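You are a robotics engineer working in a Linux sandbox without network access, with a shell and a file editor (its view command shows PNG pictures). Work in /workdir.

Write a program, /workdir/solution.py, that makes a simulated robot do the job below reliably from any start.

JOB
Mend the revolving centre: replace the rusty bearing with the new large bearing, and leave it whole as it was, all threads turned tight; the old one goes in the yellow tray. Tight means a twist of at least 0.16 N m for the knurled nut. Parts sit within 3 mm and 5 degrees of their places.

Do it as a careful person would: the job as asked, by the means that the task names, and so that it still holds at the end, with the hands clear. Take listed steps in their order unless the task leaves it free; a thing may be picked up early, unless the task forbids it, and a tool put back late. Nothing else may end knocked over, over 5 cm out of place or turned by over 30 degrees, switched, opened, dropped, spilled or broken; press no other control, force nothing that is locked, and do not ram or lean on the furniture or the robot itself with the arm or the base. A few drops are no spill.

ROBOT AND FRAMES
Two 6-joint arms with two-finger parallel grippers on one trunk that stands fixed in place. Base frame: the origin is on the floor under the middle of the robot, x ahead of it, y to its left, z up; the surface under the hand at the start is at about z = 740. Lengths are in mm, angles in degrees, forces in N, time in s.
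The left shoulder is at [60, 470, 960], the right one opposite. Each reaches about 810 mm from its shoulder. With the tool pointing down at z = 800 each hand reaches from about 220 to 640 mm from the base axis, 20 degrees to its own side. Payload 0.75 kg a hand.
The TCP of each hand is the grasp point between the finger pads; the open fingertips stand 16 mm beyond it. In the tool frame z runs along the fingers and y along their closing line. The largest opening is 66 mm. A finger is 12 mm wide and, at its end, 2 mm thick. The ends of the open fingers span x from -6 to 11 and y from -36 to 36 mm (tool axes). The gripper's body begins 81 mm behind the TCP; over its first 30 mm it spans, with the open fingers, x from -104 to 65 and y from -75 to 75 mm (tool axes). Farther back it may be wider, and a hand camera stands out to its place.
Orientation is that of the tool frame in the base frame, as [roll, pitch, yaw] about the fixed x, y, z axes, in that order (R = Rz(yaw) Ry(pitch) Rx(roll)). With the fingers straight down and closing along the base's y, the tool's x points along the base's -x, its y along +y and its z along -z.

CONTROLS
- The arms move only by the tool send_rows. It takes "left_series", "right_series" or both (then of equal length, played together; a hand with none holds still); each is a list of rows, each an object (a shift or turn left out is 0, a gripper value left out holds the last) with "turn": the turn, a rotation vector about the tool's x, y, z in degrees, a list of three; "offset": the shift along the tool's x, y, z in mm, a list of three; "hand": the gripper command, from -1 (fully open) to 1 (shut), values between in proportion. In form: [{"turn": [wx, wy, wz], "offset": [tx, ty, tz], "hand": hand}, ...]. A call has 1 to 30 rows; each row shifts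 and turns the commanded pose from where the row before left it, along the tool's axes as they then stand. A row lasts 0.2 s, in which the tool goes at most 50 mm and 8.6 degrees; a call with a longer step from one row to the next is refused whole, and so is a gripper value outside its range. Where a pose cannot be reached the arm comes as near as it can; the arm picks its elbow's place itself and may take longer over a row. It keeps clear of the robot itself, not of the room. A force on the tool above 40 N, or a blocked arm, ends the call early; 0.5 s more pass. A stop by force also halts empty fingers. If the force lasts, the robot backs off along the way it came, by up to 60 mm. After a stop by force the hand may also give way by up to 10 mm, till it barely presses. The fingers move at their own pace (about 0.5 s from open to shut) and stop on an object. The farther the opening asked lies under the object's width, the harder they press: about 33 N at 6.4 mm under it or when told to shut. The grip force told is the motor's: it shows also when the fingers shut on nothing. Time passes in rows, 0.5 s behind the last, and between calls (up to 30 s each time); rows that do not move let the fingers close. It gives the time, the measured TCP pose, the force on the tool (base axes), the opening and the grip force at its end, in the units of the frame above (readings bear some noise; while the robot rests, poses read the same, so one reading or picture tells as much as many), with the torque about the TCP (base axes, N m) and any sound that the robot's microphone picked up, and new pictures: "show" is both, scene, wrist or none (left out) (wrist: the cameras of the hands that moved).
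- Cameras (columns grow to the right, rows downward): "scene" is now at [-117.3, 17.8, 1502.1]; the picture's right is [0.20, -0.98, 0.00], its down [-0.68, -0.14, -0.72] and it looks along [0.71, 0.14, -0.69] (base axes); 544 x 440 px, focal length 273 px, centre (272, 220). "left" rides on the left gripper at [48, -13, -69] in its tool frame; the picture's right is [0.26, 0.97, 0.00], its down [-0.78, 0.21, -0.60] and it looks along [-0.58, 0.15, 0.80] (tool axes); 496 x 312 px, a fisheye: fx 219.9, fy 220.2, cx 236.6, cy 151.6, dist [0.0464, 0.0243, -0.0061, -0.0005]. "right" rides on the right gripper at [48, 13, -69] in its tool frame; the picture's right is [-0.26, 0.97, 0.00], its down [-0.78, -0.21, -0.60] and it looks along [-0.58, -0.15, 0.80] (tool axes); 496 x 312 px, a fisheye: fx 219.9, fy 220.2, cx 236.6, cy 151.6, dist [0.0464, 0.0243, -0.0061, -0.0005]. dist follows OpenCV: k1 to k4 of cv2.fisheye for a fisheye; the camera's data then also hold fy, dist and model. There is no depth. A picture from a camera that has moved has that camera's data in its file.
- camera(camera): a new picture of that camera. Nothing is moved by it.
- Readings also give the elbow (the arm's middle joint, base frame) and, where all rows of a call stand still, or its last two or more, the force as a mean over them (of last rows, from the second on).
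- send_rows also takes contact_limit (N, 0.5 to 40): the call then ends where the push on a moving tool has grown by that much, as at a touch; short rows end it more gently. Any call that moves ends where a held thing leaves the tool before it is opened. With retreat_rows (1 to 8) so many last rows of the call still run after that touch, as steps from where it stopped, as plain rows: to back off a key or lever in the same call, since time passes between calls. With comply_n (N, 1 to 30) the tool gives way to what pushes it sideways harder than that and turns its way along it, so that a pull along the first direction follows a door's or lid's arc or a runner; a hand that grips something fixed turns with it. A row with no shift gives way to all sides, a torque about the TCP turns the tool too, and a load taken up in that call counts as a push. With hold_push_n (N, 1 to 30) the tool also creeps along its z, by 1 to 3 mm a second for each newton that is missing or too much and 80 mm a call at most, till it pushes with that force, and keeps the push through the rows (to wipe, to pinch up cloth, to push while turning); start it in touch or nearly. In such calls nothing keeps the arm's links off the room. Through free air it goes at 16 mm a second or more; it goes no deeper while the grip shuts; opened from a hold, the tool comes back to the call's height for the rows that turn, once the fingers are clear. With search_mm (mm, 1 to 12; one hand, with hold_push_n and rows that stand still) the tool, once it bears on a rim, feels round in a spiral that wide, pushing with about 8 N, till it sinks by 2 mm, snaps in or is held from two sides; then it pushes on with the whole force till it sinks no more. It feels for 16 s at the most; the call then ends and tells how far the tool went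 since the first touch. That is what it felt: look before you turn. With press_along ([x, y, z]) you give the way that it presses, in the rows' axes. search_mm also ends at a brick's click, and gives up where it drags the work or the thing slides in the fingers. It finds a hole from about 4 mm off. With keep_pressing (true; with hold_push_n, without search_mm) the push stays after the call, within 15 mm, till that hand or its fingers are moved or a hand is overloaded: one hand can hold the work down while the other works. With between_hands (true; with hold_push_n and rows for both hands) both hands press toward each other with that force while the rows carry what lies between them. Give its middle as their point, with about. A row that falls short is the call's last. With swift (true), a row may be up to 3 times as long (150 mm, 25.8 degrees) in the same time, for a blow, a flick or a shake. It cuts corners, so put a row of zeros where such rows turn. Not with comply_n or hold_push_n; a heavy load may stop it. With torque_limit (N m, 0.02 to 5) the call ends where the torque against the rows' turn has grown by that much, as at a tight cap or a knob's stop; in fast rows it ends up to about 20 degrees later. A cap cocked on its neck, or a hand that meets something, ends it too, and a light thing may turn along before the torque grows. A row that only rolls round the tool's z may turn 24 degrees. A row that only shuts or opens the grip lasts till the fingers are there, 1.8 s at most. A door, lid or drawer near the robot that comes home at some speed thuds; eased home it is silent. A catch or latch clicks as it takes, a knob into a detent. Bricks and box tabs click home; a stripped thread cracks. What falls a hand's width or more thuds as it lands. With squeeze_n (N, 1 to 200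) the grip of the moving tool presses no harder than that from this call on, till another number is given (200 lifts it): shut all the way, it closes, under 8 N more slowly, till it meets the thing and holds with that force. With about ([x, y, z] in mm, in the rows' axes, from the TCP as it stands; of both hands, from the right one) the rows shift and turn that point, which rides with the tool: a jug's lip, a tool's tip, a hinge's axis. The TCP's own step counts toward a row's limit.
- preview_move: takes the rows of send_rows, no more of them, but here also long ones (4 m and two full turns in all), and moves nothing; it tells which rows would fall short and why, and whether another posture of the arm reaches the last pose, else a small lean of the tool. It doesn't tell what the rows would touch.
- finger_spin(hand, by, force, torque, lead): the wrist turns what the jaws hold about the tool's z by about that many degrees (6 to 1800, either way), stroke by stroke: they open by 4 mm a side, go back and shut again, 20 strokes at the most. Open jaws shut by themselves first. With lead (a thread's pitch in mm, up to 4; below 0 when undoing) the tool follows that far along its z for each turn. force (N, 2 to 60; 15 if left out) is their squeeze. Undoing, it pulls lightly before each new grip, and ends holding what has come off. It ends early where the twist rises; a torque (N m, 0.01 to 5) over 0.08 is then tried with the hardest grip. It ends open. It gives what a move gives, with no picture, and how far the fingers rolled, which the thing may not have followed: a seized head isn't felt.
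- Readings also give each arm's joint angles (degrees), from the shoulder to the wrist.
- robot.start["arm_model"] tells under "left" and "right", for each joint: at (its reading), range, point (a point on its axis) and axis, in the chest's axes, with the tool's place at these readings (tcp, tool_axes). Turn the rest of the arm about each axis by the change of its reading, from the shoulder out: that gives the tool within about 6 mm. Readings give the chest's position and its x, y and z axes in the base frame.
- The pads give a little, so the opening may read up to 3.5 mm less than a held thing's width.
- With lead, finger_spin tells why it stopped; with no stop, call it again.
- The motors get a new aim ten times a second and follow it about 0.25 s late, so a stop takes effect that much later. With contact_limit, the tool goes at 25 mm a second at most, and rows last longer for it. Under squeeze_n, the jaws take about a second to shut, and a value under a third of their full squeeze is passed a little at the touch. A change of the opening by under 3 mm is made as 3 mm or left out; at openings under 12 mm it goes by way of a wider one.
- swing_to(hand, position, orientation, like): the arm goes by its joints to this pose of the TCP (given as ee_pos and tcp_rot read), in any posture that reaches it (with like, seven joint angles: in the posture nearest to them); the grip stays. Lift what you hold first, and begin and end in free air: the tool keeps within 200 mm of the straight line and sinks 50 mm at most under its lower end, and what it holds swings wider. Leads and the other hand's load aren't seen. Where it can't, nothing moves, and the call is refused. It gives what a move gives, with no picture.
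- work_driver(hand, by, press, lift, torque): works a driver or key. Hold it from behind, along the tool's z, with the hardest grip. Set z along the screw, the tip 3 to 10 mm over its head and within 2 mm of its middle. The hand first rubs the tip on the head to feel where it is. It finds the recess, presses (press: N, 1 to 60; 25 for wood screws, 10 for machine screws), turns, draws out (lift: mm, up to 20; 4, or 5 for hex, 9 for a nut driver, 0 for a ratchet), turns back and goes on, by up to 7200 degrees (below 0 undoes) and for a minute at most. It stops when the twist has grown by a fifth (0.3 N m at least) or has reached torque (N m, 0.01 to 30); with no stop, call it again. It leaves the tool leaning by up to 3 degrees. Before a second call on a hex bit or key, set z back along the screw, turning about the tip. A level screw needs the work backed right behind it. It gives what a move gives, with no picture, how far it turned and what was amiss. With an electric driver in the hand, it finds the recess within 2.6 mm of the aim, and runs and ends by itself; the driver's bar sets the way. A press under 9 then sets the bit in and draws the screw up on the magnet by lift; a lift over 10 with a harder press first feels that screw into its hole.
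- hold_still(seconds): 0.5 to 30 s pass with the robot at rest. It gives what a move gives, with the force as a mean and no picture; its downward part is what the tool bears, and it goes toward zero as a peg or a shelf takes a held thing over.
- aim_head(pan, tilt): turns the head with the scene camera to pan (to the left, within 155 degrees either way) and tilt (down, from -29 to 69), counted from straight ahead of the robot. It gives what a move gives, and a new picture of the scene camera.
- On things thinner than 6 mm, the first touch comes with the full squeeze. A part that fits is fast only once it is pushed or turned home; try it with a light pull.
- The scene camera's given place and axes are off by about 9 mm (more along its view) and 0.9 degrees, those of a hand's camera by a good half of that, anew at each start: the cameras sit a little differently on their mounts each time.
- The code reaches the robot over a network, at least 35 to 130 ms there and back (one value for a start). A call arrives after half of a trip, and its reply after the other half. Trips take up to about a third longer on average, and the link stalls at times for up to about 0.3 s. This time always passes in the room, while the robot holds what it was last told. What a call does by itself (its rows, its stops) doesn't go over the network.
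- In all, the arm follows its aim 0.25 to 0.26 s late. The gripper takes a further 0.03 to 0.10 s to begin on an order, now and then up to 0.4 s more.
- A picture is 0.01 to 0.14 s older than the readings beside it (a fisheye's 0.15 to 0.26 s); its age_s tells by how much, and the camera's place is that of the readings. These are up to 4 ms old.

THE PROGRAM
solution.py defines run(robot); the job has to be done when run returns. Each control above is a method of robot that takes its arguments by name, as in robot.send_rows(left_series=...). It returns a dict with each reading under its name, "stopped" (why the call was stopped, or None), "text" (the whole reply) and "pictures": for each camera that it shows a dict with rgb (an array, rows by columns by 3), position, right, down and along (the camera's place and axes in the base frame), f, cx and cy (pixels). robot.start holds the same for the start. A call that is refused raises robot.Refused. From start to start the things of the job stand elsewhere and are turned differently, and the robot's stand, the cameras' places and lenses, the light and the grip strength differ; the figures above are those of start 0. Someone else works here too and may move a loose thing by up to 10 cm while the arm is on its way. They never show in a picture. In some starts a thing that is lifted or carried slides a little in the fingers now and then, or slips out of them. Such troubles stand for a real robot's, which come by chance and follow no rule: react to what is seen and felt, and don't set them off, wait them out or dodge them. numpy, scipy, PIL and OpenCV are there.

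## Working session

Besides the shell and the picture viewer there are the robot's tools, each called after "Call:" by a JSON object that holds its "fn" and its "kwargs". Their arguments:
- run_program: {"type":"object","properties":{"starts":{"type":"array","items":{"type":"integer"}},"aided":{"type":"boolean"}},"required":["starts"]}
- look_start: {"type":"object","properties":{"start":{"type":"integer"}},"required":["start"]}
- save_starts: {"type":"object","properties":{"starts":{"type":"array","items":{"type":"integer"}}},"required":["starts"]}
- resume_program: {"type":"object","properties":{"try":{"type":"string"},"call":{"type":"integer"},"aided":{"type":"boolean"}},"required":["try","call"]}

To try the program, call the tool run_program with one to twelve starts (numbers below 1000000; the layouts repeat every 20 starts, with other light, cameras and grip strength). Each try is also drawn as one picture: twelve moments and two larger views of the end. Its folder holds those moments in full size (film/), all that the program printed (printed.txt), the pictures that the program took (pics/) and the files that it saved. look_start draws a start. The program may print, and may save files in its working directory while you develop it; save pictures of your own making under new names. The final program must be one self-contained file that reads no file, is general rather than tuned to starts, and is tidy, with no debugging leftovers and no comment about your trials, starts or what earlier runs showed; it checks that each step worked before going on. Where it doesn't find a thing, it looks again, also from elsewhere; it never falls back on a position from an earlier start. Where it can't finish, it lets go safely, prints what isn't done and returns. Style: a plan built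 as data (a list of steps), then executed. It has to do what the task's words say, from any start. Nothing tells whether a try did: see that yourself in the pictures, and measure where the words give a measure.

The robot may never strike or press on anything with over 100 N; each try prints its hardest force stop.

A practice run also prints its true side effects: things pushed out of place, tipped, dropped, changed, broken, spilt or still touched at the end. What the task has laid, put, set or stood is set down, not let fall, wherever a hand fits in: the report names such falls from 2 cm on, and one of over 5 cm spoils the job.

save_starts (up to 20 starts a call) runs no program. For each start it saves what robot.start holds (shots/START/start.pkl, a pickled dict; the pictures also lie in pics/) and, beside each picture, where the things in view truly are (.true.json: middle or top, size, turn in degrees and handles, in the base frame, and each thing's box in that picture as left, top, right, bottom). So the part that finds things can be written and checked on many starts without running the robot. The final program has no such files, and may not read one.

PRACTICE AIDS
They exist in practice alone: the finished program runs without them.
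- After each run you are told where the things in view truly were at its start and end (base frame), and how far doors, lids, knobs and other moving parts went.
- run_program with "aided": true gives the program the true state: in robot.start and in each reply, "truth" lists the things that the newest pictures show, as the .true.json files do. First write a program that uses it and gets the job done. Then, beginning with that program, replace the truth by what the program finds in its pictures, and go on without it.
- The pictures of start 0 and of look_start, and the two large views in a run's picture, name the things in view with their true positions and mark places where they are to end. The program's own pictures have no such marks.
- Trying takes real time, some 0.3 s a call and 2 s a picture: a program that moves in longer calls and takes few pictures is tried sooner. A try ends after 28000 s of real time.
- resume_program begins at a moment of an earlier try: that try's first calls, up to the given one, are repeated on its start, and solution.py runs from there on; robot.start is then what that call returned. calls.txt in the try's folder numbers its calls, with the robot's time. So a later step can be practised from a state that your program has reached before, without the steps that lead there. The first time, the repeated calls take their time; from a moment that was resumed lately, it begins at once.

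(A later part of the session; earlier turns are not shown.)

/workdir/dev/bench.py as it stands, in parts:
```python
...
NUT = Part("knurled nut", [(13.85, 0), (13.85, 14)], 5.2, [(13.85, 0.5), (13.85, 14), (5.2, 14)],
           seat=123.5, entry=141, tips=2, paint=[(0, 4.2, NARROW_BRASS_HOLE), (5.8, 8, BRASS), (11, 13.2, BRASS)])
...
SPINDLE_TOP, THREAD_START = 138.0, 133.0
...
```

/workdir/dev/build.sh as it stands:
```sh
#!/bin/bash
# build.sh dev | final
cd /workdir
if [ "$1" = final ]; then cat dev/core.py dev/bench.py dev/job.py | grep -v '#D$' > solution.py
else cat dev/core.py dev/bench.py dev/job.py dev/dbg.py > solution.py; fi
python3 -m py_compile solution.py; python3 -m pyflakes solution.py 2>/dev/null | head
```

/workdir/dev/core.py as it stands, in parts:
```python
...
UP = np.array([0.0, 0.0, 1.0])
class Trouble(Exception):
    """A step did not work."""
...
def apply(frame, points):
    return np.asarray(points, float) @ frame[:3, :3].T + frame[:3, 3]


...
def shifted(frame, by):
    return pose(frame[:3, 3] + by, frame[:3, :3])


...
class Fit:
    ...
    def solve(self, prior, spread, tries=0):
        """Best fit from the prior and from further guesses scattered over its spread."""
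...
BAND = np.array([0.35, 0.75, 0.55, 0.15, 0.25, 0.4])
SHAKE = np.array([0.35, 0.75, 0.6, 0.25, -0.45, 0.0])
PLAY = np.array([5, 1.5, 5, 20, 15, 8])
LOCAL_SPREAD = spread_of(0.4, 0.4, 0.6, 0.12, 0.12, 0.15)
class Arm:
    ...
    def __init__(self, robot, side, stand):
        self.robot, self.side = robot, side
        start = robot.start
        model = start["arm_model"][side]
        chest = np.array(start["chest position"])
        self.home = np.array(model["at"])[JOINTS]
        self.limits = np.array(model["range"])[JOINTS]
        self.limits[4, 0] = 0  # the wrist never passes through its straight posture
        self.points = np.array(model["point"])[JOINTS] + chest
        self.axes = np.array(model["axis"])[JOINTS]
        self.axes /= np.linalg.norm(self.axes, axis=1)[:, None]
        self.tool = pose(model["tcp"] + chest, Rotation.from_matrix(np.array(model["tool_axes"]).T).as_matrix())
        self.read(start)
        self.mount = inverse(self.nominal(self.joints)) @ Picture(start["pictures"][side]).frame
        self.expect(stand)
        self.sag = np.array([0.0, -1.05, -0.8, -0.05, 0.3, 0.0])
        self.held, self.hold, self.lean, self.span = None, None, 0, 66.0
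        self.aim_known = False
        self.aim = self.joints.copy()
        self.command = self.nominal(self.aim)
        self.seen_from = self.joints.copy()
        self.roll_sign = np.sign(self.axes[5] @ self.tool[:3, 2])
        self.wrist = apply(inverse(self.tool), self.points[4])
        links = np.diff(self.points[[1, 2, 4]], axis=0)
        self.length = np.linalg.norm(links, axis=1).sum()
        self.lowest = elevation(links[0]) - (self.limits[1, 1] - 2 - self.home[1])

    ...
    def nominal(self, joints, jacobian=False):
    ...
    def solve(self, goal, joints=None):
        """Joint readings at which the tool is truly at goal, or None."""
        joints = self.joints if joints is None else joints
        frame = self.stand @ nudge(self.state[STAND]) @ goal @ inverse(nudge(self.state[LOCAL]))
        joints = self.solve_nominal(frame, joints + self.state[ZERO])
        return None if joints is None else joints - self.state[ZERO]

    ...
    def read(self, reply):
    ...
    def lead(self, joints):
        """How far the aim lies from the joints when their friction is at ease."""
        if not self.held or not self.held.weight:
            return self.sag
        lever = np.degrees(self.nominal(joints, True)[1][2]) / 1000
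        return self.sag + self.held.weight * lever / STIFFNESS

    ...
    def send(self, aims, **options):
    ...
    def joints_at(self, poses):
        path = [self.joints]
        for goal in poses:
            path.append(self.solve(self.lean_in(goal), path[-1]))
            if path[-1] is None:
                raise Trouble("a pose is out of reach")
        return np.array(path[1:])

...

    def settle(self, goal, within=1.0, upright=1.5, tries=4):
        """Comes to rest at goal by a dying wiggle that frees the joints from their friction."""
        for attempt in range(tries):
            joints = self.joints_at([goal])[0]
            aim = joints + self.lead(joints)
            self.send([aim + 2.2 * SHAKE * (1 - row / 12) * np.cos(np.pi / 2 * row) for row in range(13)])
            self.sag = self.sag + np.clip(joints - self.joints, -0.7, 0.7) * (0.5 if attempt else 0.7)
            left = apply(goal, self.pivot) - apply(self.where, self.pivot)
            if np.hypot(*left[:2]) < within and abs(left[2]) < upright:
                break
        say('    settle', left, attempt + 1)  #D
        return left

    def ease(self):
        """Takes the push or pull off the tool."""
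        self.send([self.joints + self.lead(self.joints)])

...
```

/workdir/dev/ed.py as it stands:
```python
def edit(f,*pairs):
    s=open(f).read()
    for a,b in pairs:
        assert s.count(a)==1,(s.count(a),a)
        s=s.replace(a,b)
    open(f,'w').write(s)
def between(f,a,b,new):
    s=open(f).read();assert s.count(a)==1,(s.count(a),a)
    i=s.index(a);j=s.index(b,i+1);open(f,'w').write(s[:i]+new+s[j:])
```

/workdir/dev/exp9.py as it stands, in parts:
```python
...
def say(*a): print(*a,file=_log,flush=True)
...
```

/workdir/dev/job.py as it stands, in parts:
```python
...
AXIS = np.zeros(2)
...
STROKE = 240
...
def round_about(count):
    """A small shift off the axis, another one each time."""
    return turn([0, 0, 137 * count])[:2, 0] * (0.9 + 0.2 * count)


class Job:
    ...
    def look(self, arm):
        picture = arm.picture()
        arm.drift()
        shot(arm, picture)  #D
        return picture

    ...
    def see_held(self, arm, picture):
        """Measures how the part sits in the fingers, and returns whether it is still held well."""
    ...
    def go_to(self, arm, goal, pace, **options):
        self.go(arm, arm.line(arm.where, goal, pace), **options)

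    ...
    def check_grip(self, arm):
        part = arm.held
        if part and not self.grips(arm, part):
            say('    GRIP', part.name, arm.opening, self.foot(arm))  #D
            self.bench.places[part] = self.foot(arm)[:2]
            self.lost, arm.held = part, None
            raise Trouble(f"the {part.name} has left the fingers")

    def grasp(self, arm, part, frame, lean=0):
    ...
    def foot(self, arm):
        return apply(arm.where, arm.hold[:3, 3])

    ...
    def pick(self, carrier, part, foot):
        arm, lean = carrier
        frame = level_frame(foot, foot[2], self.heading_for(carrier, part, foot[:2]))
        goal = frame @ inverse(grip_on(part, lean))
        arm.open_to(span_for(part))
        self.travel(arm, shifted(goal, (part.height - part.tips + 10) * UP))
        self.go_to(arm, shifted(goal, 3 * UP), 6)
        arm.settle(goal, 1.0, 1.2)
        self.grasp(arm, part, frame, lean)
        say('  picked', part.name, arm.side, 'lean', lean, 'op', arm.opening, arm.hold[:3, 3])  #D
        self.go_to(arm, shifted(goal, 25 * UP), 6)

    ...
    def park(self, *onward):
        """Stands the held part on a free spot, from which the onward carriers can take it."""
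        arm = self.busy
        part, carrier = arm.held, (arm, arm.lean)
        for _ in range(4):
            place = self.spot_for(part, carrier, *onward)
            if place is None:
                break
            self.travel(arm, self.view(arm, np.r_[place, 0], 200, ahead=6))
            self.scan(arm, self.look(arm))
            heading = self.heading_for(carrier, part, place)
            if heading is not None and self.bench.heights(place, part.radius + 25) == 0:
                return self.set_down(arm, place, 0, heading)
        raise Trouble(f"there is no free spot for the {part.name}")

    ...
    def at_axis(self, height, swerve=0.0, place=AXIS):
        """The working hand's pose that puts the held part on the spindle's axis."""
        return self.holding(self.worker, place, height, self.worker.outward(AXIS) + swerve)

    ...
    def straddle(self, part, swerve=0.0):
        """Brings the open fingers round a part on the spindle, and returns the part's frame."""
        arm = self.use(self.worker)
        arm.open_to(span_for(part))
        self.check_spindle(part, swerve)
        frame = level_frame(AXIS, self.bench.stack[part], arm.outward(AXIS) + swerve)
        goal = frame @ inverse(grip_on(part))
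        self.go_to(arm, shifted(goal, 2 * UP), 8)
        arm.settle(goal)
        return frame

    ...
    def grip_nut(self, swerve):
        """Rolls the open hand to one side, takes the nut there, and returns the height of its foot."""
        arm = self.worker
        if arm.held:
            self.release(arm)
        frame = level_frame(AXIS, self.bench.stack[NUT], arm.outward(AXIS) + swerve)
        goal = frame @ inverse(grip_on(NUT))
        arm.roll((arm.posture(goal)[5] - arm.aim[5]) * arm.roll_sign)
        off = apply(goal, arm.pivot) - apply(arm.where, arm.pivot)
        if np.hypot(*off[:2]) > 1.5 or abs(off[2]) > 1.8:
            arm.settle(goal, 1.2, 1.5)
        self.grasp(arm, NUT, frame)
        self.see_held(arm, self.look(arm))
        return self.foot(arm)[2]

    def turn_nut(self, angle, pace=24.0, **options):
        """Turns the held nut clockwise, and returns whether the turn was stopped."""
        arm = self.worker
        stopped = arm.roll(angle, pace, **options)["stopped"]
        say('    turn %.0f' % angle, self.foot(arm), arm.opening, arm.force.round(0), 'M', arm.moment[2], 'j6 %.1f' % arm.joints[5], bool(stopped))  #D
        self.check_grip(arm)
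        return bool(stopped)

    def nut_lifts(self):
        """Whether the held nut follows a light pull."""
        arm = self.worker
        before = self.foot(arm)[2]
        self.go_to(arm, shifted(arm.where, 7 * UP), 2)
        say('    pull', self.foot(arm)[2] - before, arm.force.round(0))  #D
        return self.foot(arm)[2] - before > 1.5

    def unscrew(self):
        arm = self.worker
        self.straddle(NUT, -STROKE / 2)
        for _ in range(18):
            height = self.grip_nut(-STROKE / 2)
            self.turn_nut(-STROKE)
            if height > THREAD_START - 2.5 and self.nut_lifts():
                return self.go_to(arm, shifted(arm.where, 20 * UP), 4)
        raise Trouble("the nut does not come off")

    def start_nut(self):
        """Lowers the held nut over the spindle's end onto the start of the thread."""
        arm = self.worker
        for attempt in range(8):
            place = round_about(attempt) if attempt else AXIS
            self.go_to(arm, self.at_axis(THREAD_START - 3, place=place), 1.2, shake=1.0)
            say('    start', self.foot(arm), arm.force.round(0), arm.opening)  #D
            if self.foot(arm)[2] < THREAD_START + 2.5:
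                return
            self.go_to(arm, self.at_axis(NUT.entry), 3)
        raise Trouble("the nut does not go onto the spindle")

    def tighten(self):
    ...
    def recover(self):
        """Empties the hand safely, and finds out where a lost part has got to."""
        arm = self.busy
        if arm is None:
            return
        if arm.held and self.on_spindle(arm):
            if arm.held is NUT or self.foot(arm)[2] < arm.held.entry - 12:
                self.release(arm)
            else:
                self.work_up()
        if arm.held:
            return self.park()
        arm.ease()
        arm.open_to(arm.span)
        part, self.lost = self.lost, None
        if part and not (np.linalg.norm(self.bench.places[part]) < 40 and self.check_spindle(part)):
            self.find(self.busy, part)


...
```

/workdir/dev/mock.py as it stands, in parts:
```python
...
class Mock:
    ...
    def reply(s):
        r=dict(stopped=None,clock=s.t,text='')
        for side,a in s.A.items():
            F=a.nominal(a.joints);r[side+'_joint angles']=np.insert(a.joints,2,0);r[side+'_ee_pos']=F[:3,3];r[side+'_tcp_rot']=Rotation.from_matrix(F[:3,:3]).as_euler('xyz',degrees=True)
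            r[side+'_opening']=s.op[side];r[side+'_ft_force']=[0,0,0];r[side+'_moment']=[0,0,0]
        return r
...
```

```bash
cd /workdir; for s in 36 31 47 30; do echo $s; cat runs/020_start$s/log.txt | cut -c1-200; done
```

```text
36
[337.38 -51.67 165.35]
[ 1.3  -2.6   5.12 -3.86 -3.47  0.  ]
j3 25 dither e [ 0.01 -1.62 -0.33 -0.08 -0.12] sd rad/tan/z [0.95 0.53 4.75] later [0.84 0.53 4.62] creep [-0.04  0.02 -0.07]
j3 25 one    e [-0.23  0.02 -2.3   0.27  0.74] sd rad/tan/z [1.   0.77 0.51] later [0.98 0.95 0.42] creep [0.18 0.3  0.11]
j3 25 big    e [-0.24 -0.7  -0.82  0.37 -0.05] sd rad/tan/z [0.69 0.95 0.45] later [0.71 0.82 0.96] creep [ 0.21 -0.17 -0.03]
j3 25 two    e [-0.21 -0.16 -1.9   0.23  0.58] sd rad/tan/z [0.77 0.78 0.53] later [0.81 1.03 0.63] creep [ 0.25 -0.33  0.15]
j3 25 four   e [-0.3  -0.23 -1.83  0.19  0.59] sd rad/tan/z [0.34 0.61 0.52] later [0.3  0.61 0.45] creep [ 0.07 -0.06 -0.  ]
j3 25 twice  e [-0.31 -0.56 -1.18  0.35  0.24] sd rad/tan/z [0.63 0.91 1.02] later [0.73 0.89 0.56] creep [0.15 0.17 0.1 ]
[324.27 -27.01 176.68]
[ 1.3  -2.6   4.88 -3.66 -4.32  0.  ]
j3 42 dither e [-0.06 -1.27 -0.62 -0.07  0.07] sd rad/tan/z [0.86 0.91 1.96] later [0.89 0.86 1.89] creep [0.01 0.05 0.03]
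j3 42 one    e [-0.33 -0.08 -1.98  0.24  0.69] sd rad/tan/z [0.72 0.4  1.17] later [0.83 0.47 1.13] creep [ 0.17  0.32 -0.07]
j3 42 big    e [-0.21 -0.63 -1.03  0.25  0.18] sd rad/tan/z [0.43 0.75 0.87] later [0.5  0.79 0.82] creep [ 0.29 -0.18  0.19]
j3 42 two    e [-0.28 -0.56 -1.12  0.31  0.19] sd rad/tan/z [0.65 0.73 0.66] later [0.78 0.93 0.65] creep [ 0.23 -0.41 -0.05]
j3 42 four   e [-0.31 -0.53 -1.14  0.19  0.15] sd rad/tan/z [0.39 0.44 0.54] later [0.37 0.4  0.49] creep [ 0.24 -0.07 -0.05]
j3 42 twice  e [-0.28 -0.45 -1.33  0.25  0.31] sd rad/tan/z [0.47 0.75 0.56] later [0.65 0.64 0.46] creep [ 0.24 -0.09 -0.01]
[255.85 101.68 191.94]
[ 1.3  -2.6   3.85 -2.89 -5.46  0.  ]
j3 95 dither e [-0.   -0.87 -0.57 -0.08 -0.  ] sd rad/tan/z [0.46 0.51 0.81] later [0.49 0.51 0.77] creep [0.06 0.01 0.03]
j3 95 one    e [-0.32 -0.4  -0.89  0.27  0.16] sd rad/tan/z [0.54 0.48 0.4 ] later [0.51 0.51 0.47] creep [ 0.06 -0.16  0.24]
j3 95 big    e [-0.28 -0.24 -1.21  0.31  0.42] sd rad/tan/z [0.48 0.51 0.46] later [0.51 0.59 0.47] creep [ 0.08 -0.26  0.25]
j3 95 two    e [-0.32 -0.33 -1.11  0.18  0.28] sd rad/tan/z [0.82 0.73 0.52] later [1.02 0.73 0.62] creep [ 0.24 -0.36  0.32]
j3 95 four   e [-0.34 -0.27 -1.22  0.2   0.32] sd rad/tan/z [0.5  0.28 0.32] later [0.63 0.24 0.36] creep [ 0.19 -0.1   0.1 ]
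j3 95 twice  e [-0.22 -0.24 -1.24  0.17  0.38] sd rad/tan/z [0.75 0.53 0.46] later [0.82 0.48 0.46] creep [-0.   -0.2   0.22]
31
[337.14 -51.31 165.6 ]
[ 1.3  -2.6   5.12 -3.86 -3.47  0.  ]
j3 25 dither e [ 0.05 -1.46 -0.92 -0.    0.26] sd rad/tan/z [1.09 1.15 4.7 ] later [0.99 1.12 4.4 ] creep [-0.05  0.03 -0.04]
j3 25 one    e [-0.37 -0.17 -1.9   0.26  0.57] sd rad/tan/z [0.62 0.55 1.12] later [0.72 0.32 0.58] creep [0.27 0.11 0.13]
j3 25 big    e [-0.36  0.18 -2.56  0.48  0.86] sd rad/tan/z [0.9  0.72 0.65] later [0.81 0.57 0.69] creep [ 0.05 -0.43  0.12]
j3 25 two    e [-0.22  0.22 -2.61  0.31  0.83] sd rad/tan/z [0.51 0.58 0.52] later [0.58 0.61 0.45] creep [ 0.11 -0.24  0.17]
j3 25 four   e [-0.39 -0.58 -1.06  0.23  0.07] sd rad/tan/z [0.63 0.35 0.56] later [0.66 0.42 0.41] creep [ 0.34 -0.15 -0.03]
j3 25 twice  e [-0.4   0.04 -2.48  0.29  0.83] sd rad/tan/z [0.86 0.71 1.8 ] later [0.79 0.76 1.77] creep [0.08 0.36 0.18]
[324.04 -26.66 176.93]
[ 1.3  -2.6   4.88 -3.66 -4.31  0.  ]
j3 42 dither e [-0.02 -1.23 -0.66  0.07  0.09] sd rad/tan/z [1.27 0.91 3.21] later [1.2  0.89 3.05] creep [0.04 0.01 0.05]
j3 42 one    e [-0.46 -0.33 -1.51  0.34  0.45] sd rad/tan/z [0.71 0.4  0.54] later [0.7  0.49 0.61] creep [ 0.14 -0.24  0.14]
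j3 42 big    e [-0.33 -0.37 -1.27  0.44  0.22] sd rad/tan/z [0.55 0.79 0.85] later [0.57 0.69 0.77] creep [ 0.23 -0.42  0.22]
j3 42 two    e [-0.28 -0.07 -1.87  0.29  0.48] sd rad/tan/z [0.57 0.41 0.63] later [0.6  0.52 0.61] creep [ 0.2  -0.49  0.25]
j3 42 four   e [-0.37 -0.32 -1.49  0.29  0.4 ] sd rad/tan/z [0.46 0.54 0.53] later [0.48 0.51 0.49] creep [0.34 0.03 0.08]
j3 42 twice  e [-0.39 -0.42 -1.24  0.29  0.18] sd rad/tan/z [0.49 0.56 0.38] later [0.73 0.74 0.41] creep [ 0.42 -0.04  0.16]
[255.63 101.99 192.21]
[ 1.3  -2.6   3.85 -2.89 -5.46  0.  ]
j3 95 dither e [-0.   -0.86 -0.7   0.09  0.05] sd rad/tan/z [0.95 1.21 0.93] later [0.86 1.2  0.93] creep [ 0.   -0.03  0.07]
j3 95 one    e [-0.51 -0.11 -1.38  0.23  0.28] sd rad/tan/z [0.55 0.71 1.04] later [0.69 0.65 1.08] creep [ 0.15 -0.07  0.16]
j3 95 big    e [-0.42 -0.11 -1.13  0.34  0.17] sd rad/tan/z [0.64 0.52 0.55] later [0.61 0.46 0.56] creep [ 0.15 -0.42  0.02]
j3 95 two    e [-0.41 -0.13 -1.34  0.24  0.29] sd rad/tan/z [0.78 0.52 0.56] later [0.91 0.56 0.7 ] creep [ 0.17 -0.22  0.08]
j3 95 four   e [-0.37 -0.24 -1.17  0.22  0.19] sd rad/tan/z [0.3  0.52 0.51] later [0.31 0.55 0.51] creep [ 0.16 -0.01  0.08]
j3 95 twice  e [-0.49 -0.26 -1.2   0.26  0.27] sd rad/tan/z [0.66 0.49 0.48] later [0.62 0.52 0.51] creep [ 0.13  0.   -0.04]
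47
[337.6  -51.8  165.42]
[ 1.3  -2.6   5.12 -3.86 -3.47  0.  ]
j3 25 dither e [-0.03 -1.53 -0.85 -0.07  0.24] sd rad/tan/z [0.71 0.51 3.7 ] later [0.63 0.48 3.82] creep [ 0.01 -0.01  0.52]
j3 25 one    e [-0.27 -0.66 -1.    0.26  0.04] sd rad/tan/z [0.45 0.34 0.5 ] later [0.6  0.43 0.3 ] creep [ 0.2  -0.02  0.12]
j3 25 big    e [-0.18 -0.23 -1.84  0.27  0.52] sd rad/tan/z [0.27 0.42 0.31] later [0.3  0.48 0.36] creep [ 0.16 -0.07  0.11]
j3 25 two    e [-0.2  -0.42 -1.44  0.21  0.22] sd rad/tan/z [0.36 0.55 0.38] later [0.39 0.46 0.34] creep [ 0.27 -0.2   0.17]
j3 25 four   e [-0.26 -0.68 -0.91  0.18 -0.03] sd rad/tan/z [0.4  0.28 0.26] later [0.66 0.32 0.33] creep [ 0.33 -0.21 -0.12]
j3 25 twice  e [-0.27 -0.73 -0.99  0.35  0.01] sd rad/tan/z [0.48 0.48 2.12] later [0.72 0.34 2.01] creep [ 0.24 -0.09 -0.01]
[324.5  -27.15 176.74]
[ 1.3  -2.6   4.88 -3.66 -4.31  0.  ]
j3 42 dither e [-0.04 -1.45 -0.3  -0.09 -0.09] sd rad/tan/z [0.56 0.36 2.97] later [0.49 0.35 2.93] creep [-0.04  0.02  0.05]
j3 42 one    e [-0.26 -0.63 -0.98  0.17  0.  ] sd rad/tan/z [0.36 0.28 0.29] later [0.36 0.35 0.32] creep [ 0.09 -0.1   0.18]
j3 42 big    e [-0.21 -0.35 -1.52  0.36  0.34] sd rad/tan/z [0.14 0.23 0.36] later [0.29 0.29 0.21] creep [ 0.24 -0.26  0.17]
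j3 42 two    e [-0.2  -0.52 -1.21  0.3   0.11] sd rad/tan/z [0.28 0.49 0.33] later [0.68 0.45 0.23] creep [ 0.27 -0.78  0.01]
j3 42 four   e [-0.31 -0.58 -1.07  0.25  0.01] sd rad/tan/z [0.22 0.39 0.22] later [0.43 0.38 0.28] creep [ 0.22 -0.2   0.16]
j3 42 twice  e [-0.23 -0.55 -1.11  0.22  0.08] sd rad/tan/z [0.25 0.45 0.19] later [0.21 0.45 0.18] creep [ 0.16 -0.08  0.1 ]
[256.11 101.52 191.99]
[ 1.3  -2.6   3.85 -2.89 -5.46  0.  ]
j3 95 dither e [-0.   -1.05 -0.5  -0.04 -0.11] sd rad/tan/z [0.69 0.25 0.54] later [0.59 0.27 0.49] creep [ 0.   -0.01  0.07]
j3 95 one    e [-0.27 -0.27 -1.17  0.15  0.24] sd rad/tan/z [0.25 0.41 0.31] later [0.27 0.35 0.37] creep [ 0.07 -0.28  0.06]
j3 95 big    e [-0.25 -0.21 -1.31  0.25  0.4 ] sd rad/tan/z [0.35 0.22 0.36] later [0.28 0.35 0.4 ] creep [ 0.17 -0.64  0.06]
j3 95 two    e [-0.27 -0.25 -1.24  0.21  0.27] sd rad/tan/z [0.26 0.43 0.35] later [0.24 0.4  0.37] creep [ 0.18 -0.23  0.06]
j3 95 four   e [-0.26 -0.35 -1.06  0.12  0.11] sd rad/tan/z [0.22 0.15 0.13] later [0.2  0.11 0.2 ] creep [ 0.14 -0.11  0.06]
j3 95 twice  e [-0.25 -0.28 -1.19  0.18  0.22] sd rad/tan/z [0.27 0.3  0.34] later [0.29 0.27 0.29] creep [ 0.16 -0.29  0.07]
30
[337.5  -51.85 165.36]
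[ 1.3  -2.6   5.12 -3.86 -3.47  0.  ]
j3 25 dither e [ 0.01 -1.57 -0.53  0.04  0.08] sd rad/tan/z [0.46 0.99 4.3 ] later [0.42 0.93 3.9 ] creep [-0.06 -0.04 -0.13]
j3 25 one    e [-0.33 -0.54 -1.4   0.31  0.33] sd rad/tan/z [0.69 0.72 2.04] later [0.75 0.4  1.78] creep [-0.    0.34 -0.03]
j3 25 big    e [-0.21 -0.71 -0.82  0.3  -0.12] sd rad/tan/z [0.53 0.79 0.87] later [0.56 0.73 0.9 ] creep [ 0.16 -0.1   0.07]
j3 25 two    e [-0.2  -0.52 -1.28  0.3   0.16] sd rad/tan/z [0.44 0.64 0.31] later [0.55 0.66 0.22] creep [ 0.17 -0.27  0.08]
j3 25 four   e [-0.33 -0.9  -0.6   0.31 -0.2 ] sd rad/tan/z [0.48 0.37 1.21] later [0.4  0.51 2.04] creep [ 0.1  -0.1  -0.41]
j3 25 twice  e [-0.31 -0.83 -0.77  0.29 -0.13] sd rad/tan/z [0.49 0.33 1.34] later [0.57 0.41 1.28] creep [0.2  0.33 0.11]
[324.39 -27.2  176.69]
[ 1.3  -2.6   4.88 -3.66 -4.31  0.  ]
j3 42 dither e [ 0.02 -1.64 -0.46  0.    0.03] sd rad/tan/z [0.73 0.69 2.69] later [0.71 0.7  2.58] creep [-0.04 -0.02  0.11]
j3 42 one    e [-0.32 -0.53 -1.24  0.31  0.26] sd rad/tan/z [0.43 0.41 0.29] later [0.5  0.64 0.29] creep [0.31 0.06 0.25]
j3 42 big    e [-0.25 -0.36 -1.58  0.41  0.43] sd rad/tan/z [0.53 0.75 0.4 ] later [0.54 0.75 0.41] creep [ 0.2  -0.02  0.26]
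j3 42 two    e [-0.23 -0.53 -1.18  0.28  0.1 ] sd rad/tan/z [0.5  0.58 0.47] later [0.5  0.66 0.41] creep [ 0.25 -0.3   0.28]
j3 42 four   e [-0.25 -0.5  -1.27  0.17  0.26] sd rad/tan/z [0.34 0.49 0.38] later [0.35 0.44 0.45] creep [ 0.33 -0.04  0.24]
j3 42 twice  e [-0.31 -0.52 -1.19  0.3   0.19] sd rad/tan/z [0.3  0.29 0.48] later [0.39 0.5  0.46] creep [0.21 0.19 0.15]
[255.97 101.48 191.94]
[ 1.3  -2.6   3.85 -2.89 -5.46  0.  ]
j3 95 dither e [-0.06 -1.07 -0.53  0.05  0.  ] sd rad/tan/z [0.96 0.38 0.41] later [0.78 0.39 0.37] creep [0.1  0.   0.04]
j3 95 one    e [-0.3  -0.2  -1.3   0.31  0.35] sd rad/tan/z [0.31 0.59 0.42] later [0.36 0.61 0.47] creep [ 0.14 -0.04  0.03]
j3 95 big    e [-0.28 -0.22 -1.29  0.3   0.42] sd rad/tan/z [0.45 0.54 0.66] later [0.4  0.54 0.66] creep [ 0.16 -0.26  0.07]
j3 95 two    e [-0.3  -0.29 -1.19  0.26  0.24] sd rad/tan/z [0.3  0.28 0.3 ] later [0.25 0.28 0.3 ] creep [ 0.21 -0.13  0.02]
j3 95 four   e [-0.33 -0.32 -1.13  0.21  0.16] sd rad/tan/z [0.37 0.33 0.41] later [0.38 0.31 0.44] creep [0.14 0.01 0.04]
j3 95 twice  e [-0.34 -0.26 -1.18  0.26  0.24] sd rad/tan/z [0.18 0.3  0.41] later [0.25 0.37 0.46] creep [ 0.17  0.02 -0.07]
```

```bash
cd /workdir; for s in 30 38 42; do echo "=== $s"; grep -n -B7 -A12 "TROUBLE" runs/017_start$s/log.txt | cut -c1-170; done
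```

```text
=== 30
145-    scan cone head 0.37 0.19 [-119.1 -102.5   -2.7] [-134.   -1.    0.] t0
146-    scan brass spacer 0.43 0.00 [125.3 229.2  -0. ] [  8.  144.   -0.5] t0
147-    scan rusty bearing 0.14 0.77 [-108.7  -94.4   -0.7] [-108.  -94.    0.] t0
148-    settle [-0.4  0.3 -1.1] 2
149-  picked rusty bearing right lean 0 op 33.6 [ 2.1  0.  18.4]
150-    STOP stopped in row 13 (right hand): the held thing left the tool; the commanded pose is now the measured one [2. 4. 1.]
151-    GRIP rusty bearing 0.0 [ -49.3 -154.6  115.5]
152:TROUBLE discard the rusty bearing has left the fingers
153-   v36 call 265 t495
154-    scan large bearing 0.31 0.69 [ -31.4 -113.1   -0.7] None
155-    scan cone head 0.43 0.00 [-127.9  -98.9   -0. ] None
156-    scan brass spacer 0.43 0.00 [143.3 176.2  -0. ] None
157-    scan rusty bearing 0.14 0.75 [ -62.7 -151.8   -0.9] None
158-   v37 call 268 t498
159-    scan large bearing 0.28 0.72 [ -31.6 -112.7   -0.5] None
160-    scan cone head 0.43 0.00 [-150.   -93.9    0. ] None
161-    scan rusty bearing 0.16 0.76 [ -63.  -151.3   -0.6] None
162-    settle [ 0.5  0.3 -0. ] 2
163-  picked rusty bearing right lean 0 op 33.9 [ 2.5  0.  17. ]
164-   v38 call 278 t519
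=== 38
128-    scan flanged collar 0.13 0.90 [-54.7 114.9  -0.1] [-56. 115.   0.] t0
129-    scan flanged collar 0.42 0.24 [-122.4   21.1    0.1] [-56. 115.   0.] t0
130-    scan cone head 0.31 0.23 [-63.8 128.2  -0.1] [-133.  -15.    0.] t0
131-    scan brass spacer 0.43 0.03 [135.3 185.6  -0. ] [  6.  133.   -0.5] t0
132-    SOUND ['heard: thud']
133-    STOP stopped in row 5 (left hand): the held thing left the tool; the commanded pose is now the measured one [ 1. -0.  1.]
134-    GRIP rusty bearing 0.0 [-65.8 195.4  32.5]
135:TROUBLE discard the rusty bearing has left the fingers
136-   v31 call 232 t434
137-    scan knurled nut 0.40 0.82 [-102.8   68.3   -0. ] [-104.   67.    0.] t0
138-    scan flanged collar 0.28 0.83 [-54.3 114.7  -0.1] [-56. 115.   0.] t0
139-    scan flanged collar 0.42 0.63 [-76.8 192.2   0.1] [-56. 115.   0.] t0
140-    scan brass spacer 0.43 0.00 [-19.5 234.5   0. ] [  6.  133.   -0.5] t0
141-    scan rusty bearing 0.12 0.81 [-72.8 192.5   0.1] [-76. 192.   0.] t0
142-   v32 call 235 t437
143-    scan knurled nut 0.39 0.82 [-103.    68.5   -0.1] [-104.   67.    0.] t0
144-    scan flanged collar 0.37 0.22 [-64.2 125.8   0. ] [-56. 115.   0.] t0
145-    scan flanged collar 0.42 0.69 [-77.2 192.1   0.2] [-56. 115.   0.] t0
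146-    scan cone head 0.44 0.16 [-121.5   64.3    0. ] [-133.  -15.    0.] t0
147-    scan brass spacer 0.43 0.00 [-23.4 228.5   0. ] [  6.  133.   -0.5] t0
--
228-    scan flanged collar 0.38 0.45 [-123.5  -17.     0. ] [-56. 115.   0.] t0
229-    scan cone head 0.20 0.69 [-133.8  -11.7   -0.1] [-133.  -15.    0.] t0
230-    scan cone head 0.26 0.18 [-79.3  93.6   0.1] [-133.  -15.    0.] t0
231-    settle [-0.6 -0.3 -0.8] 2
232-  picked cone head left lean 0 op 52.9 [ 1.2  0.  26.8]
233-   v46 call 377 t776
234-    held 0.62 [-0.2  0.2 -3.6  0.1  0.5 -0. ] truth [  1.  -1. 152.] t1 est [  0.5  -0.2 151.9] hold [-0.4  0.2  4.4]
235:TROUBLE mount the cone head has shifted in the fingers
236-   v47 call 380 t780
237-    scan knurled nut 0.23 0.88 [-102.5   69.7   -0.1] [-104.   67.    0.] t0
238-    scan flanged collar 0.16 0.81 [-54.2 116.4  -0. ] [-56. 115.   0.] t0
239-   v48 call 383 t783
240-    held 0.63 [-0.1  0.   0.7  0.2  0.6 -0. ] truth [-134.  -12.   21.] t1 est [-133.8   -9.4   21.4] hold [-0.3  0.2  3.7]
241-  down cone head [-132.4  -11.3    0.2] 0 4 [-0. -0. -3.]
242-   v49 call 390 t794
243-    scan knurled nut 0.21 0.87 [-102.1   69.4   -0.1] [-104.   67.    0.] t0
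244-    scan flanged collar 0.17 0.80 [-53.6 116.4  -0.1] [-56. 115.   0.] t0
245-    scan flanged collar 0.37 0.50 [-122.   -17.6    0. ] [-56. 115.   0.] t0
246-    scan cone head 0.19 0.61 [-132.7  -11.5   -0. ] [-133.  -14.    0.] t0
247-    scan cone head 0.27 0.18 [-77.5  98.5   0.2] [-133.  -14.    0.] t0
=== 42
44-   v13 call 115 t218
45-    held 0.74 [ 0.3  0.3 -0.3 -0.3  0.1  0. ] truth [  0.   0. 132.] t0 est [ -0.3   0.1 131.8] hold [ 0.2  0.3 -0.6]
46-    turn -240 [ -0.6   0.7 132.8] 26.4 [0. 2. 0.] M -0.01 j6 115.9 False
47-    pull 5.365727523662059 [ 5. -3. -2.]
48-    SOUND ['heard: thud']
49-    STOP stopped in row 11 (left hand): the held thing left the tool; the commanded pose is now the measured one [-2.  2. -1.]
50-    GRIP knurled nut 0.0 [-29.5  22.5 141.8]
51:TROUBLE remove the knurled nut has left the fingers
52-   v14 call 126 t238
53-    on spindle knurled nut 0.30 0.90 [ -0.   -0.4 127. ] [-147.  157.    0.] t180
54-   v15 call 129 t241
55-   v16 call 132 t244
56-    search knurled nut [-29.5  22.5] 0.52 [86.5 72.5] [-147.  157.    0.] t180
57-   v17 call 135 t248
58-    search knurled nut [100.5  22.5] 0.52 [127.5 -43.5] [-147.  157.    0.] t180
59-   v18 call 138 t252
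60-    search knurled nut [ 35.5 135.1] 0.52 [66.5 72.1] [-147.  157.    0.] t180
61-   v19 call 141 t255
62-    search knurled nut [-94.5 135.1] 0.32 [-148.5  157.1] [-147.  157.    0.] t180
63-   v20 call 144 t259
--
267-    settle [-0.5  0.8 -1. ] 3
268-  picked flanged collar left lean 0 op 25.6 [ 2.8  0.  31. ]
269-   v53 call 457 t1021
270-    held 0.65 [ 0.9  0.1 -1.9  0.1 -1.5  0. ] truth [ -3.  -2. 156.] t0 est [ -2.5  -2.8 155.4] hold [0.2 0.1 2.9]
271-    settle [ 1.1 -0.4 -0.6] 4
272-    STOP stopped in row 7 (left hand): the held thing left the tool; the commanded pose is now the measured one [ 3. -3. -1.]
273-    GRIP flanged collar 0.0 [ -0.2   0.8 124.1]
274:TROUBLE mount the flanged collar has left the fingers
275-   v54 call 469 t1043
276-    on spindle flanged collar 0.75 0.06 [  0.1   0.4 111.5] [  0.   0. 111.] t4
277-   v55 call 473 t1046
278-    on spindle flanged collar 0.77 0.05 [  0.3   0.3 110.9] [  0.   0. 111.] t4
279-    settle [-0.6 -0.3 -0.4] 3
280-    twist 110.9->101.5 [0. 0.] [  0.   -0.1 105. ] [-1.  2.  0.] 25.6
281-    sunk [ -0.   -0.  103.3] [1. 0. 2.] 25.6
282-   v56 call 485 t1069
283-    on spindle flanged collar 0.65 0.10 [ -0.9   0.5 103. ] [  0.   0. 102.] t0
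284-STEP 12 screw the knurled nut tight call 485 t1069 cpu18 [-0.1 -1.5 -0.6  0.   0.1 -0. ]
285-   v57 call 488 t1074
286-    scan knurled nut 0.33 0.72 [-147.3  157.    -0.2] [-147.  157.    0.] t180
```

```bash
cd /workdir; for s in 37 47; do echo "=== $s"; grep -n -B14 -A14 "TROUBLE" runs/017_start$s/log.txt | cut -c1-170; done
```

```text
=== 37
283-    settle [ 2.3 -2.6  0.5] 4
284-  picked knurled nut left lean 0 op 26.6 [-2.1  0.  17.6]
285-   v52 call 478 t1063
286-    held 0.75 [ 0.2  0.2 -0.5 -0.   0.2  0. ] truth [  2.  -1. 157.] t0 est [  2.   -1.6 156.2] hold [-3.5  0.2  0.1]
287-    settle [ 1.1 -0.7  7.2] 4
288-    settle [ 1.3 -1.1  2.6] 4
289-    start [ -1.3   1.  138.3] [-7.  7. -5.] 26.2
290-    start [ -1.2   0.9 138.3] [-4.  3. -5.] 26.2
291-    start [ -1.2   0.9 138.3] [-10.  11.  -7.] 26.2
292-    start [ -1.3   1.  138.4] [-9.  8. -8.] 26.2
293-    start [ -1.    0.7 138.3] [-2.  4.  1.] 26.2
294-    start [ -1.    0.7 138.4] [-3.  2.  4.] 26.2
295-    start [ -1.    0.7 138.5] [-1.  1. -2.] 26.2
296-    start [ -1.1   0.8 138.3] [-7.  8. -3.] 26.2
297:TROUBLE fasten the nut does not go onto the spindle
298-   v53 call 510 t1135
299-    on spindle knurled nut 0.87 0.37 [ -0.2  -0.3 133.2] [  0.   0. 133.] t0
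300-    settle [-0.3  0.8 -3.3] 4
301-    settle [ 0.4  0.2 -0.4] 3
302-   v54 call 522 t1163
303-    held 0.93 [-0.1  0.1 -0.4  0.  -1.   0. ] truth [  0.   0. 133.] t0 est [ -0.5  -0.  132.8] hold [-0.3  0.1  0.8]
304-    turn 240 [ -0.4  -0.5 131.7] 26.4 [-2.  1. -0.] M 0.1 j6 -116.9 False
305-    settle [-0.1  0.6 -1.3] 1
306-   v55 call 531 t1177
307-    held 0.94 [-0.1  0.1 -0.2 -0.  -1.1 -0. ] truth [  0.   0. 132.] t0 est [ -0.3  -0.  131.5] hold [-0.4  0.1  1.4]
308-    turn 240 [ -0.5  -0.5 130.7] 26.2 [-2.  1.  1.] M 0.06 j6 -117.5 False
309-    settle [ 0.7 -0.4  0.7] 1
310-   v56 call 540 t1191
311-    held 0.93 [-0.1  0.1 -0.1 -0.  -1.  -0. ] truth [  0.   0. 131.] t0 est [ -0.5  -0.  130.6] hold [ 0.4  0.1 -0.3]
=== 47
216-    on spindle brass spacer 0.89 0.43 [-0.4  0.3 77.4] [ 0.   0.  77.5] t0
217-STEP 9 put back the small bearing call 354 t733 cpu15 [ 0.   0.  -3.4 -0.   1.5  0.1]
218-   v44 call 357 t738
219-    scan knurled nut 0.24 0.87 [-98.4  98.5  -0.1] [-98.  98.   0.] t0
220-    scan flanged collar 0.42 0.80 [-33.9 131.2   0. ] [-34. 130.   0.] t0
221-    scan flanged collar 0.40 0.14 [-169.2   97.6    0. ] [-34. 130.   0.] t0
222-    scan cone head 0.17 0.73 [-177.2   65.6    0. ] [-176.   66.    0.] t0
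223-    scan cone head 0.39 0.31 [-149.8  145.7    0.1] [-176.   66.    0.] t0
224-    scan small bearing 0.15 0.84 [-142.6  144.9    0. ] [-142.   144.    -0.5] t0
225-    scan small bearing 0.45 0.24 [-180.1   33.    -0.2] [-142.   144.    -0.5] t0
226-    settle [-5.3  4.9 -3.1] 4
227-  picked small bearing left lean 0 op 30.4 [ 9.3  0.  20.2]
228-   v45 call 369 t767
229-    held 0.81 [-0.   0.   1.3 -0.  -1.1 -0. ] truth [ -1.    1.  154.5] t0 est [ -0.6   1.  155. ] hold [7.5 0.  1.9]
230:TROUBLE mount the small bearing has shifted in the fingers
231-   v46 call 372 t772
232-    scan flanged collar 0.40 0.17 [-167.6   97.    -0. ] [-34. 130.   0.] t0
233-    scan cone head 0.15 0.69 [-177.1   65.4    0.1] [-176.   66.    0.] t0
234-    scan cone head 0.41 0.05 [-166.6  102.8    0. ] [-176.   66.    0.] t0
235-   v47 call 375 t775
236-    held 0.79 [-0.2 -0.   0.2  0.  -0.7  0. ] truth [-142.   144.    22.5] t1 est [-142.4  144.6   23.5] hold [7.7 0.  1.7]
237-  down small bearing [-141.9  143.1    1.3] 0 4 [-1.  1.  6.]
238-   v48 call 382 t784
239-    scan knurled nut 0.20 0.89 [-98.3  98.4  -0.2] [-98.  98.   0.] t0
240-    scan flanged collar 0.27 0.80 [-33.7 130.8  -0.1] [-34. 130.   0.] t0
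241-    scan flanged collar 0.41 0.16 [-171.2   97.1    0. ] [-34. 130.   0.] t0
242-    scan cone head 0.23 0.74 [-177.2   65.2   -0. ] [-176.   66.    0.] t0
243-    scan cone head 0.36 0.17 [-70.3 136.2   0.1] [-176.   66.    0.] t0
244-    scan small bearing 0.12 0.83 [-140.   140.9   -0. ] [-139.   140.    -0.5] t0
--
300-    twist 119.0->115.9 [0. 0.] [ -1.    0.2 119.9] [-5.  5. -1.] 25.7
301-    twist 115.9->113.9 [0. 0.] [  0.3  -0.8 115.4] [ 3. -4.  0.] 25.7
302-    twist 113.9->105.4 [0. 0.] [  0.4  -0.4 108.1] [ 2. -2.  2.] 25.7
303-    twist 105.4->101.5 [0. 0.] [ -0.   -0.3 103.1] [1. 0. 0.] 25.7
304-    sunk [  0.2  -0.3 102.6] [ 2. -1. -0.] 25.7
305-   v56 call 493 t1065
306-    on spindle flanged collar 0.67 0.17 [ -0.7   0.8 103. ] [  0.   0. 102.] t0
307-STEP 12 screw the knurled nut tight call 493 t1065 cpu21 [ 0.1 -0.2 -3.4 -0.2  1.6  0.3]
308-   v57 call 496 t1070
309-    scan knurled nut 0.39 0.81 [-98.6  98.7  -0.1] [-98.  98.   0.] t0
310-    settle [-6.1  4.8 -4. ] 4
311-  picked knurled nut left lean 0 op 26.2 [ 8.  0. 22.]
312-   v58 call 508 t1097
313-    held 0.78 [-0.4  0.2  0.7 -0.  -0.3 -0. ] truth [  1.   2. 159.] t0 est [  0.4   1.9 158.4] hold [7.2 0.2 3.3]
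314:TROUBLE fasten the knurled nut has shifted in the fingers
315-   v59 call 511 t1101
316-   v60 call 514 t1104
317-    held 0.73 [-0.1  0.1  0.1 -0.1 -0.1 -0. ] truth [-94.  81.  23.] t1 est [-94.5  81.   23.2] hold [7.3 0.3 3.2]
318-  down knurled nut [-95.4  82.1   0.2] 0 4 [-1.  2. -0.]
319-   v61 call 521 t1115
320-    scan knurled nut 0.33 0.79 [-94.9  81.6  -0.2] [-94.  81.   0.] t0
321-    settle [-0.2  0.3 -0.3] 3
322-  picked knurled nut left lean 0 op 26.4 [ 2.1  0.  18.2]
323-   v62 call 532 t1139
324-    held 0.83 [ 0.3 -0.   0.2  0.1 -0.4  0. ] truth [ -2.   2. 158.] t0 est [ -3.    1.1 158.1] hold [ 0.6 -0.  -0. ]
325-    settle [ 1.4 -0.8  4.9] 4
326-    settle [ 0.7 -0.6  2.3] 4
327-    start [ -0.6   0.5 132.7] [-0.  0.  4.] 26.3
328-    settle [ 0.2 -0.5 -0.4] 4
```

```bash
cd /workdir; python3 - <<'E'
exec(open('dev/ed.py').read())
between('dev/core.py','    def settle(','    def ease(','''    def settle(self, goal, within=0.8, upright=1.2):
        """Comes to rest at goal from a run-up in which every joint slides one way, against a known friction."""
        joints = self.joints_at([goal])[0]
        frame, jacobian = self.nominal(joints, True)
        lever = jacobian[:3] + np.radians(np.cross(jacobian[3:].T, frame[:3, :3] @ self.pivot)).T
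        run_up = np.r_[RUN_UP, np.linalg.solve(lever[:, 2:5], 6 * UP - lever[:, :2] @ RUN_UP), 0]
        friction = np.sign(run_up) * BAND
        for attempt in range(6):
            aim = joints + self.lead(joints)
            if not self.send([aim + share * run_up + friction for share in (0.2, 0.6, 1, 1)]
                             + [aim + share * run_up - friction for share in (0.9, 0.6, 0.3, 0)]):
                raise Trouble(f"the arm was stopped: {self.reply['stopped']}")
            self.sag = self.sag + np.clip(joints - self.joints, -0.7, 0.7) * (0.5 if attempt else 0.7)
            left = apply(goal, self.pivot) - apply(self.where, self.pivot)
            if np.hypot(*left[:2]) < within + 0.1 * attempt and abs(left[2]) < upright:
                break
        say('    settle', left, attempt + 1)  #D

''')
edit('dev/core.py',("PLAY = np.array","RUN_UP = np.array([1.2, -2.8])\nPLAY = np.array"),
("self.sag = np.array([0.0, -1.05, -0.8, -0.05, 0.3, 0.0])","self.sag = np.array([0.0, -1.1, -0.6, 0.0, 0.0, 0.0])"))
edit('dev/job.py',
("""        self.go_to(arm, shifted(goal, 3 * UP), 6)
        arm.settle(goal, 1.0, 1.2)
""","""        self.go_to(arm, shifted(goal, 7 * UP), 6)
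        arm.settle(goal, 1.0, 1.0)
"""),
("""        self.go_to(arm, shifted(goal, 2 * UP), 8)
        arm.settle(goal)
""","""        self.go_to(arm, shifted(goal, 6 * UP), 8)
        arm.settle(goal)
"""),
("""        self.grasp(arm, NUT, frame)
        self.see_held(arm, self.look(arm))
""","""        self.grasp(arm, NUT, frame)
        if not self.see_held(arm, self.look(arm)):
            raise Trouble("the nut sits badly in the fingers")
"""),
("""            arm.settle(goal, 1.2, 1.5)
""","""            arm.settle(goal)
"""),
("""            height = self.grip_nut(-STROKE / 2)
            self.turn_nut(-STROKE)
            if height > THREAD_START - 2.5 and self.nut_lifts():
                return self.go_to(arm, shifted(arm.where, 20 * UP), 4)
""","""            height = self.grip_nut(-STROKE / 2)
            self.turn_nut(-STROKE)
            if height > THREAD_START - 2.5 and self.nut_lifts():
                return self.go_to(arm, shifted(arm.where, (SPINDLE_TOP + 15 - self.foot(arm)[2]) * UP), 4)
"""),
("""            place = round_about(attempt) if attempt else AXIS
            self.go_to(arm, self.at_axis(THREAD_START - 3, place=place), 1.2, shake=1.0)
""","""            place = round_about(attempt) if attempt else AXIS
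            if attempt:
                arm.settle(self.at_axis(NUT.entry, place=place), 0.6, 2.0)
            self.go_to(arm, self.at_axis(THREAD_START - 3, place=place), 1.2, shake=1.0)
"""),
("""                return
            self.go_to(arm, self.at_axis(NUT.entry), 3)
""","""                return
"""),
("""            if arm.held is NUT or self.foot(arm)[2] < arm.held.entry - 12:""",
"""            if self.foot(arm)[2] < (THREAD_START + 2.5 if arm.held is NUT else arm.held.entry - 12):"""),
("""        arm = self.busy
        if arm is None:
            return
""","""        arm = self.busy
        if arm is None:
            return
        self.check_grip(arm)
"""))
between('dev/job.py','    def nut_lifts(','    def unscrew(','''    def nut_lifts(self):
        """Pulls a little harder each time, till the held nut follows or is felt to be fast."""
        arm = self.worker
        start = arm.where
        for rise in (4, 7, 10, 13):
            self.go_to(arm, shifted(start, rise * UP), 3)
            say('    pull', self.foot(arm), arm.force.round(0))  #D
            if self.foot(arm)[2] > THREAD_START + 2.5:
                return True
            if arm.force[2] < -7:
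                break
        return False

''')
E
bash dev/build.sh dev; cat dev/mock.py | head -60
```

```text
import sys,os,pickle,glob,time
os.makedirs('/tmp/mock',exist_ok=True);os.chdir('/tmp/mock')
exec(open('/workdir/solution.py').read())
class Mock:
    class Refused(Exception): pass
    def __init__(s,k,move=None):
        f=sorted(glob.glob('/workdir/runs/*_start%d/scene.pkl'%k))[-1]
        s.start,a,s.scene=pickle.load(open(f,'rb'));s.start=dict(s.start,clock=0)
        s.A={side:Arm(s,side,pose()) for side in ('left','right')};s.op={'left':66,'right':66};s.width=0;s.t=0;s.emin=99
        s.cmd={side:a.nominal(a.joints) for side,a in s.A.items()}
    def reply(s):
        r=dict(stopped=None,clock=s.t,text='')
        for side,a in s.A.items():
            F=a.nominal(a.joints);r[side+'_joint angles']=np.insert(a.joints,2,0);r[side+'_ee_pos']=F[:3,3];r[side+'_tcp_rot']=Rotation.from_matrix(F[:3,:3]).as_euler('xyz',degrees=True)
            r[side+'_opening']=s.op[side];r[side+'_ft_force']=[0,0,0];r[side+'_moment']=[0,0,0]
        return r
    def send_rows(s,left_series=None,right_series=None,swift=False,**k):
        side='left' if left_series else 'right';a=s.A[side];rows=left_series or right_series;assert len(rows)<=30
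        q=a.joints+a.sag
        for row in rows:
            o,t=row.get('offset',[0,0,0]),row.get('turn',[0,0,0]);m=3 if swift else 1
            assert np.linalg.norm(o)<=50*m and (np.linalg.norm(t)<=8.6*m or (np.linalg.norm(t)<=24.001 and not any(o) and not any(t[:2])))
            q0=q;s.cmd[side]=s.cmd[side]@nudge(np.r_[o,t]);q=a.solve_nominal(s.cmd[side],q);s.t+=.2
            assert q is not None and (q>a.limits[:,0]).all() and (q<a.limits[:,1]+1).all(),(q,q0,row)
            s.emin=min(s.emin,q[2])
            if 'hand' in row: s.op[side]=max(33.3*(1-row['hand']),s.width if row['hand']==1 else 0)
        a.joints=q-a.sag;s.t+=.6;return s.reply()
    def swing_to(s,hand,position,orientation,like):
        a=s.A[hand];s.cmd[hand]=pose(position,Rotation.from_euler('xyz',orientation,degrees=True).as_matrix());a.joints=np.array(like)[JOINTS]-a.sag;return s.reply()
    def aim_head(s,**k): return s.reply()
    def camera(s,camera): return dict(pictures=s.scene['pictures'] if camera=='scene' else s.start['pictures'])
g0=Job.grasp
def grasp(s,arm,part,frame,*a,**k): M.width=2*part.radius-1.4;return g0(s,arm,part,frame,*a,**k)
Job.grasp=grasp;Job.see_stand=lambda *a,**k:True;Job.see_held=lambda *a,**k:True;Arm.learn=lambda *a:None;shot=lambda *a:None
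Job.see_on_spindle=lambda s,arm,pic,part:part.seat
Job.scan=lambda s,arm,*a,**k:{p:np.r_[x,0] for p,x in s.bench.places.items()};Job.tighten=lambda s:True
Job.nut_lifts=lambda s:True;THREAD_START=126;tn=Job.turn_nut;Job.turn_nut=lambda s,*a,**k:tn(s,*a,**k) or True
def ft(s,arm): s.travel(arm,s.view(arm,s.bench.tray[:3,3],330,0,10))
def lit(s,arm,heading): part=arm.held;s.set_down(arm,s.bench.tray[:2,3],TRAY_FLOOR,heading);ft(s,arm);del s.bench.places[part]
Job.find_tray=ft;Job.lay_in_tray=lit
sd=Job.set_down
def set_down(s,arm,place,level,heading): ev.append('%s>%s%s'%(arm.held.name[:3],arm.side[0],place.round(0).astype(int)));return sd(s,arm,place,level,heading)
Job.set_down=set_down;pk=Job.pick
def pick(s,carrier,part,foot):
    if carrier!=s.upright: ev.append('pick %s %s lean%d'%(part.name[:3],carrier[0].side[0],carrier[1]))
    return pk(s,carrier,part,foot)
Job.pick=pick;b0=Bench.__init__
def binit(s,p):
    b0(s,p);T={x['name']:x for x in M.start['truth']+M.scene['truth']};s.places[LARGE]=np.array(T['large bearing']['centre'][:2])-T['knurled nut']['centre'][:2]
Bench.__init__=binit
for k in map(int,sys.argv[1:]):
    M=Mock(k);ev=[];t=time.time();run(M);print(k,'t%.0f cpu%.0f elbow%.0f'%(M.t,time.time()-t,M.emin),*ev,flush=True)
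```

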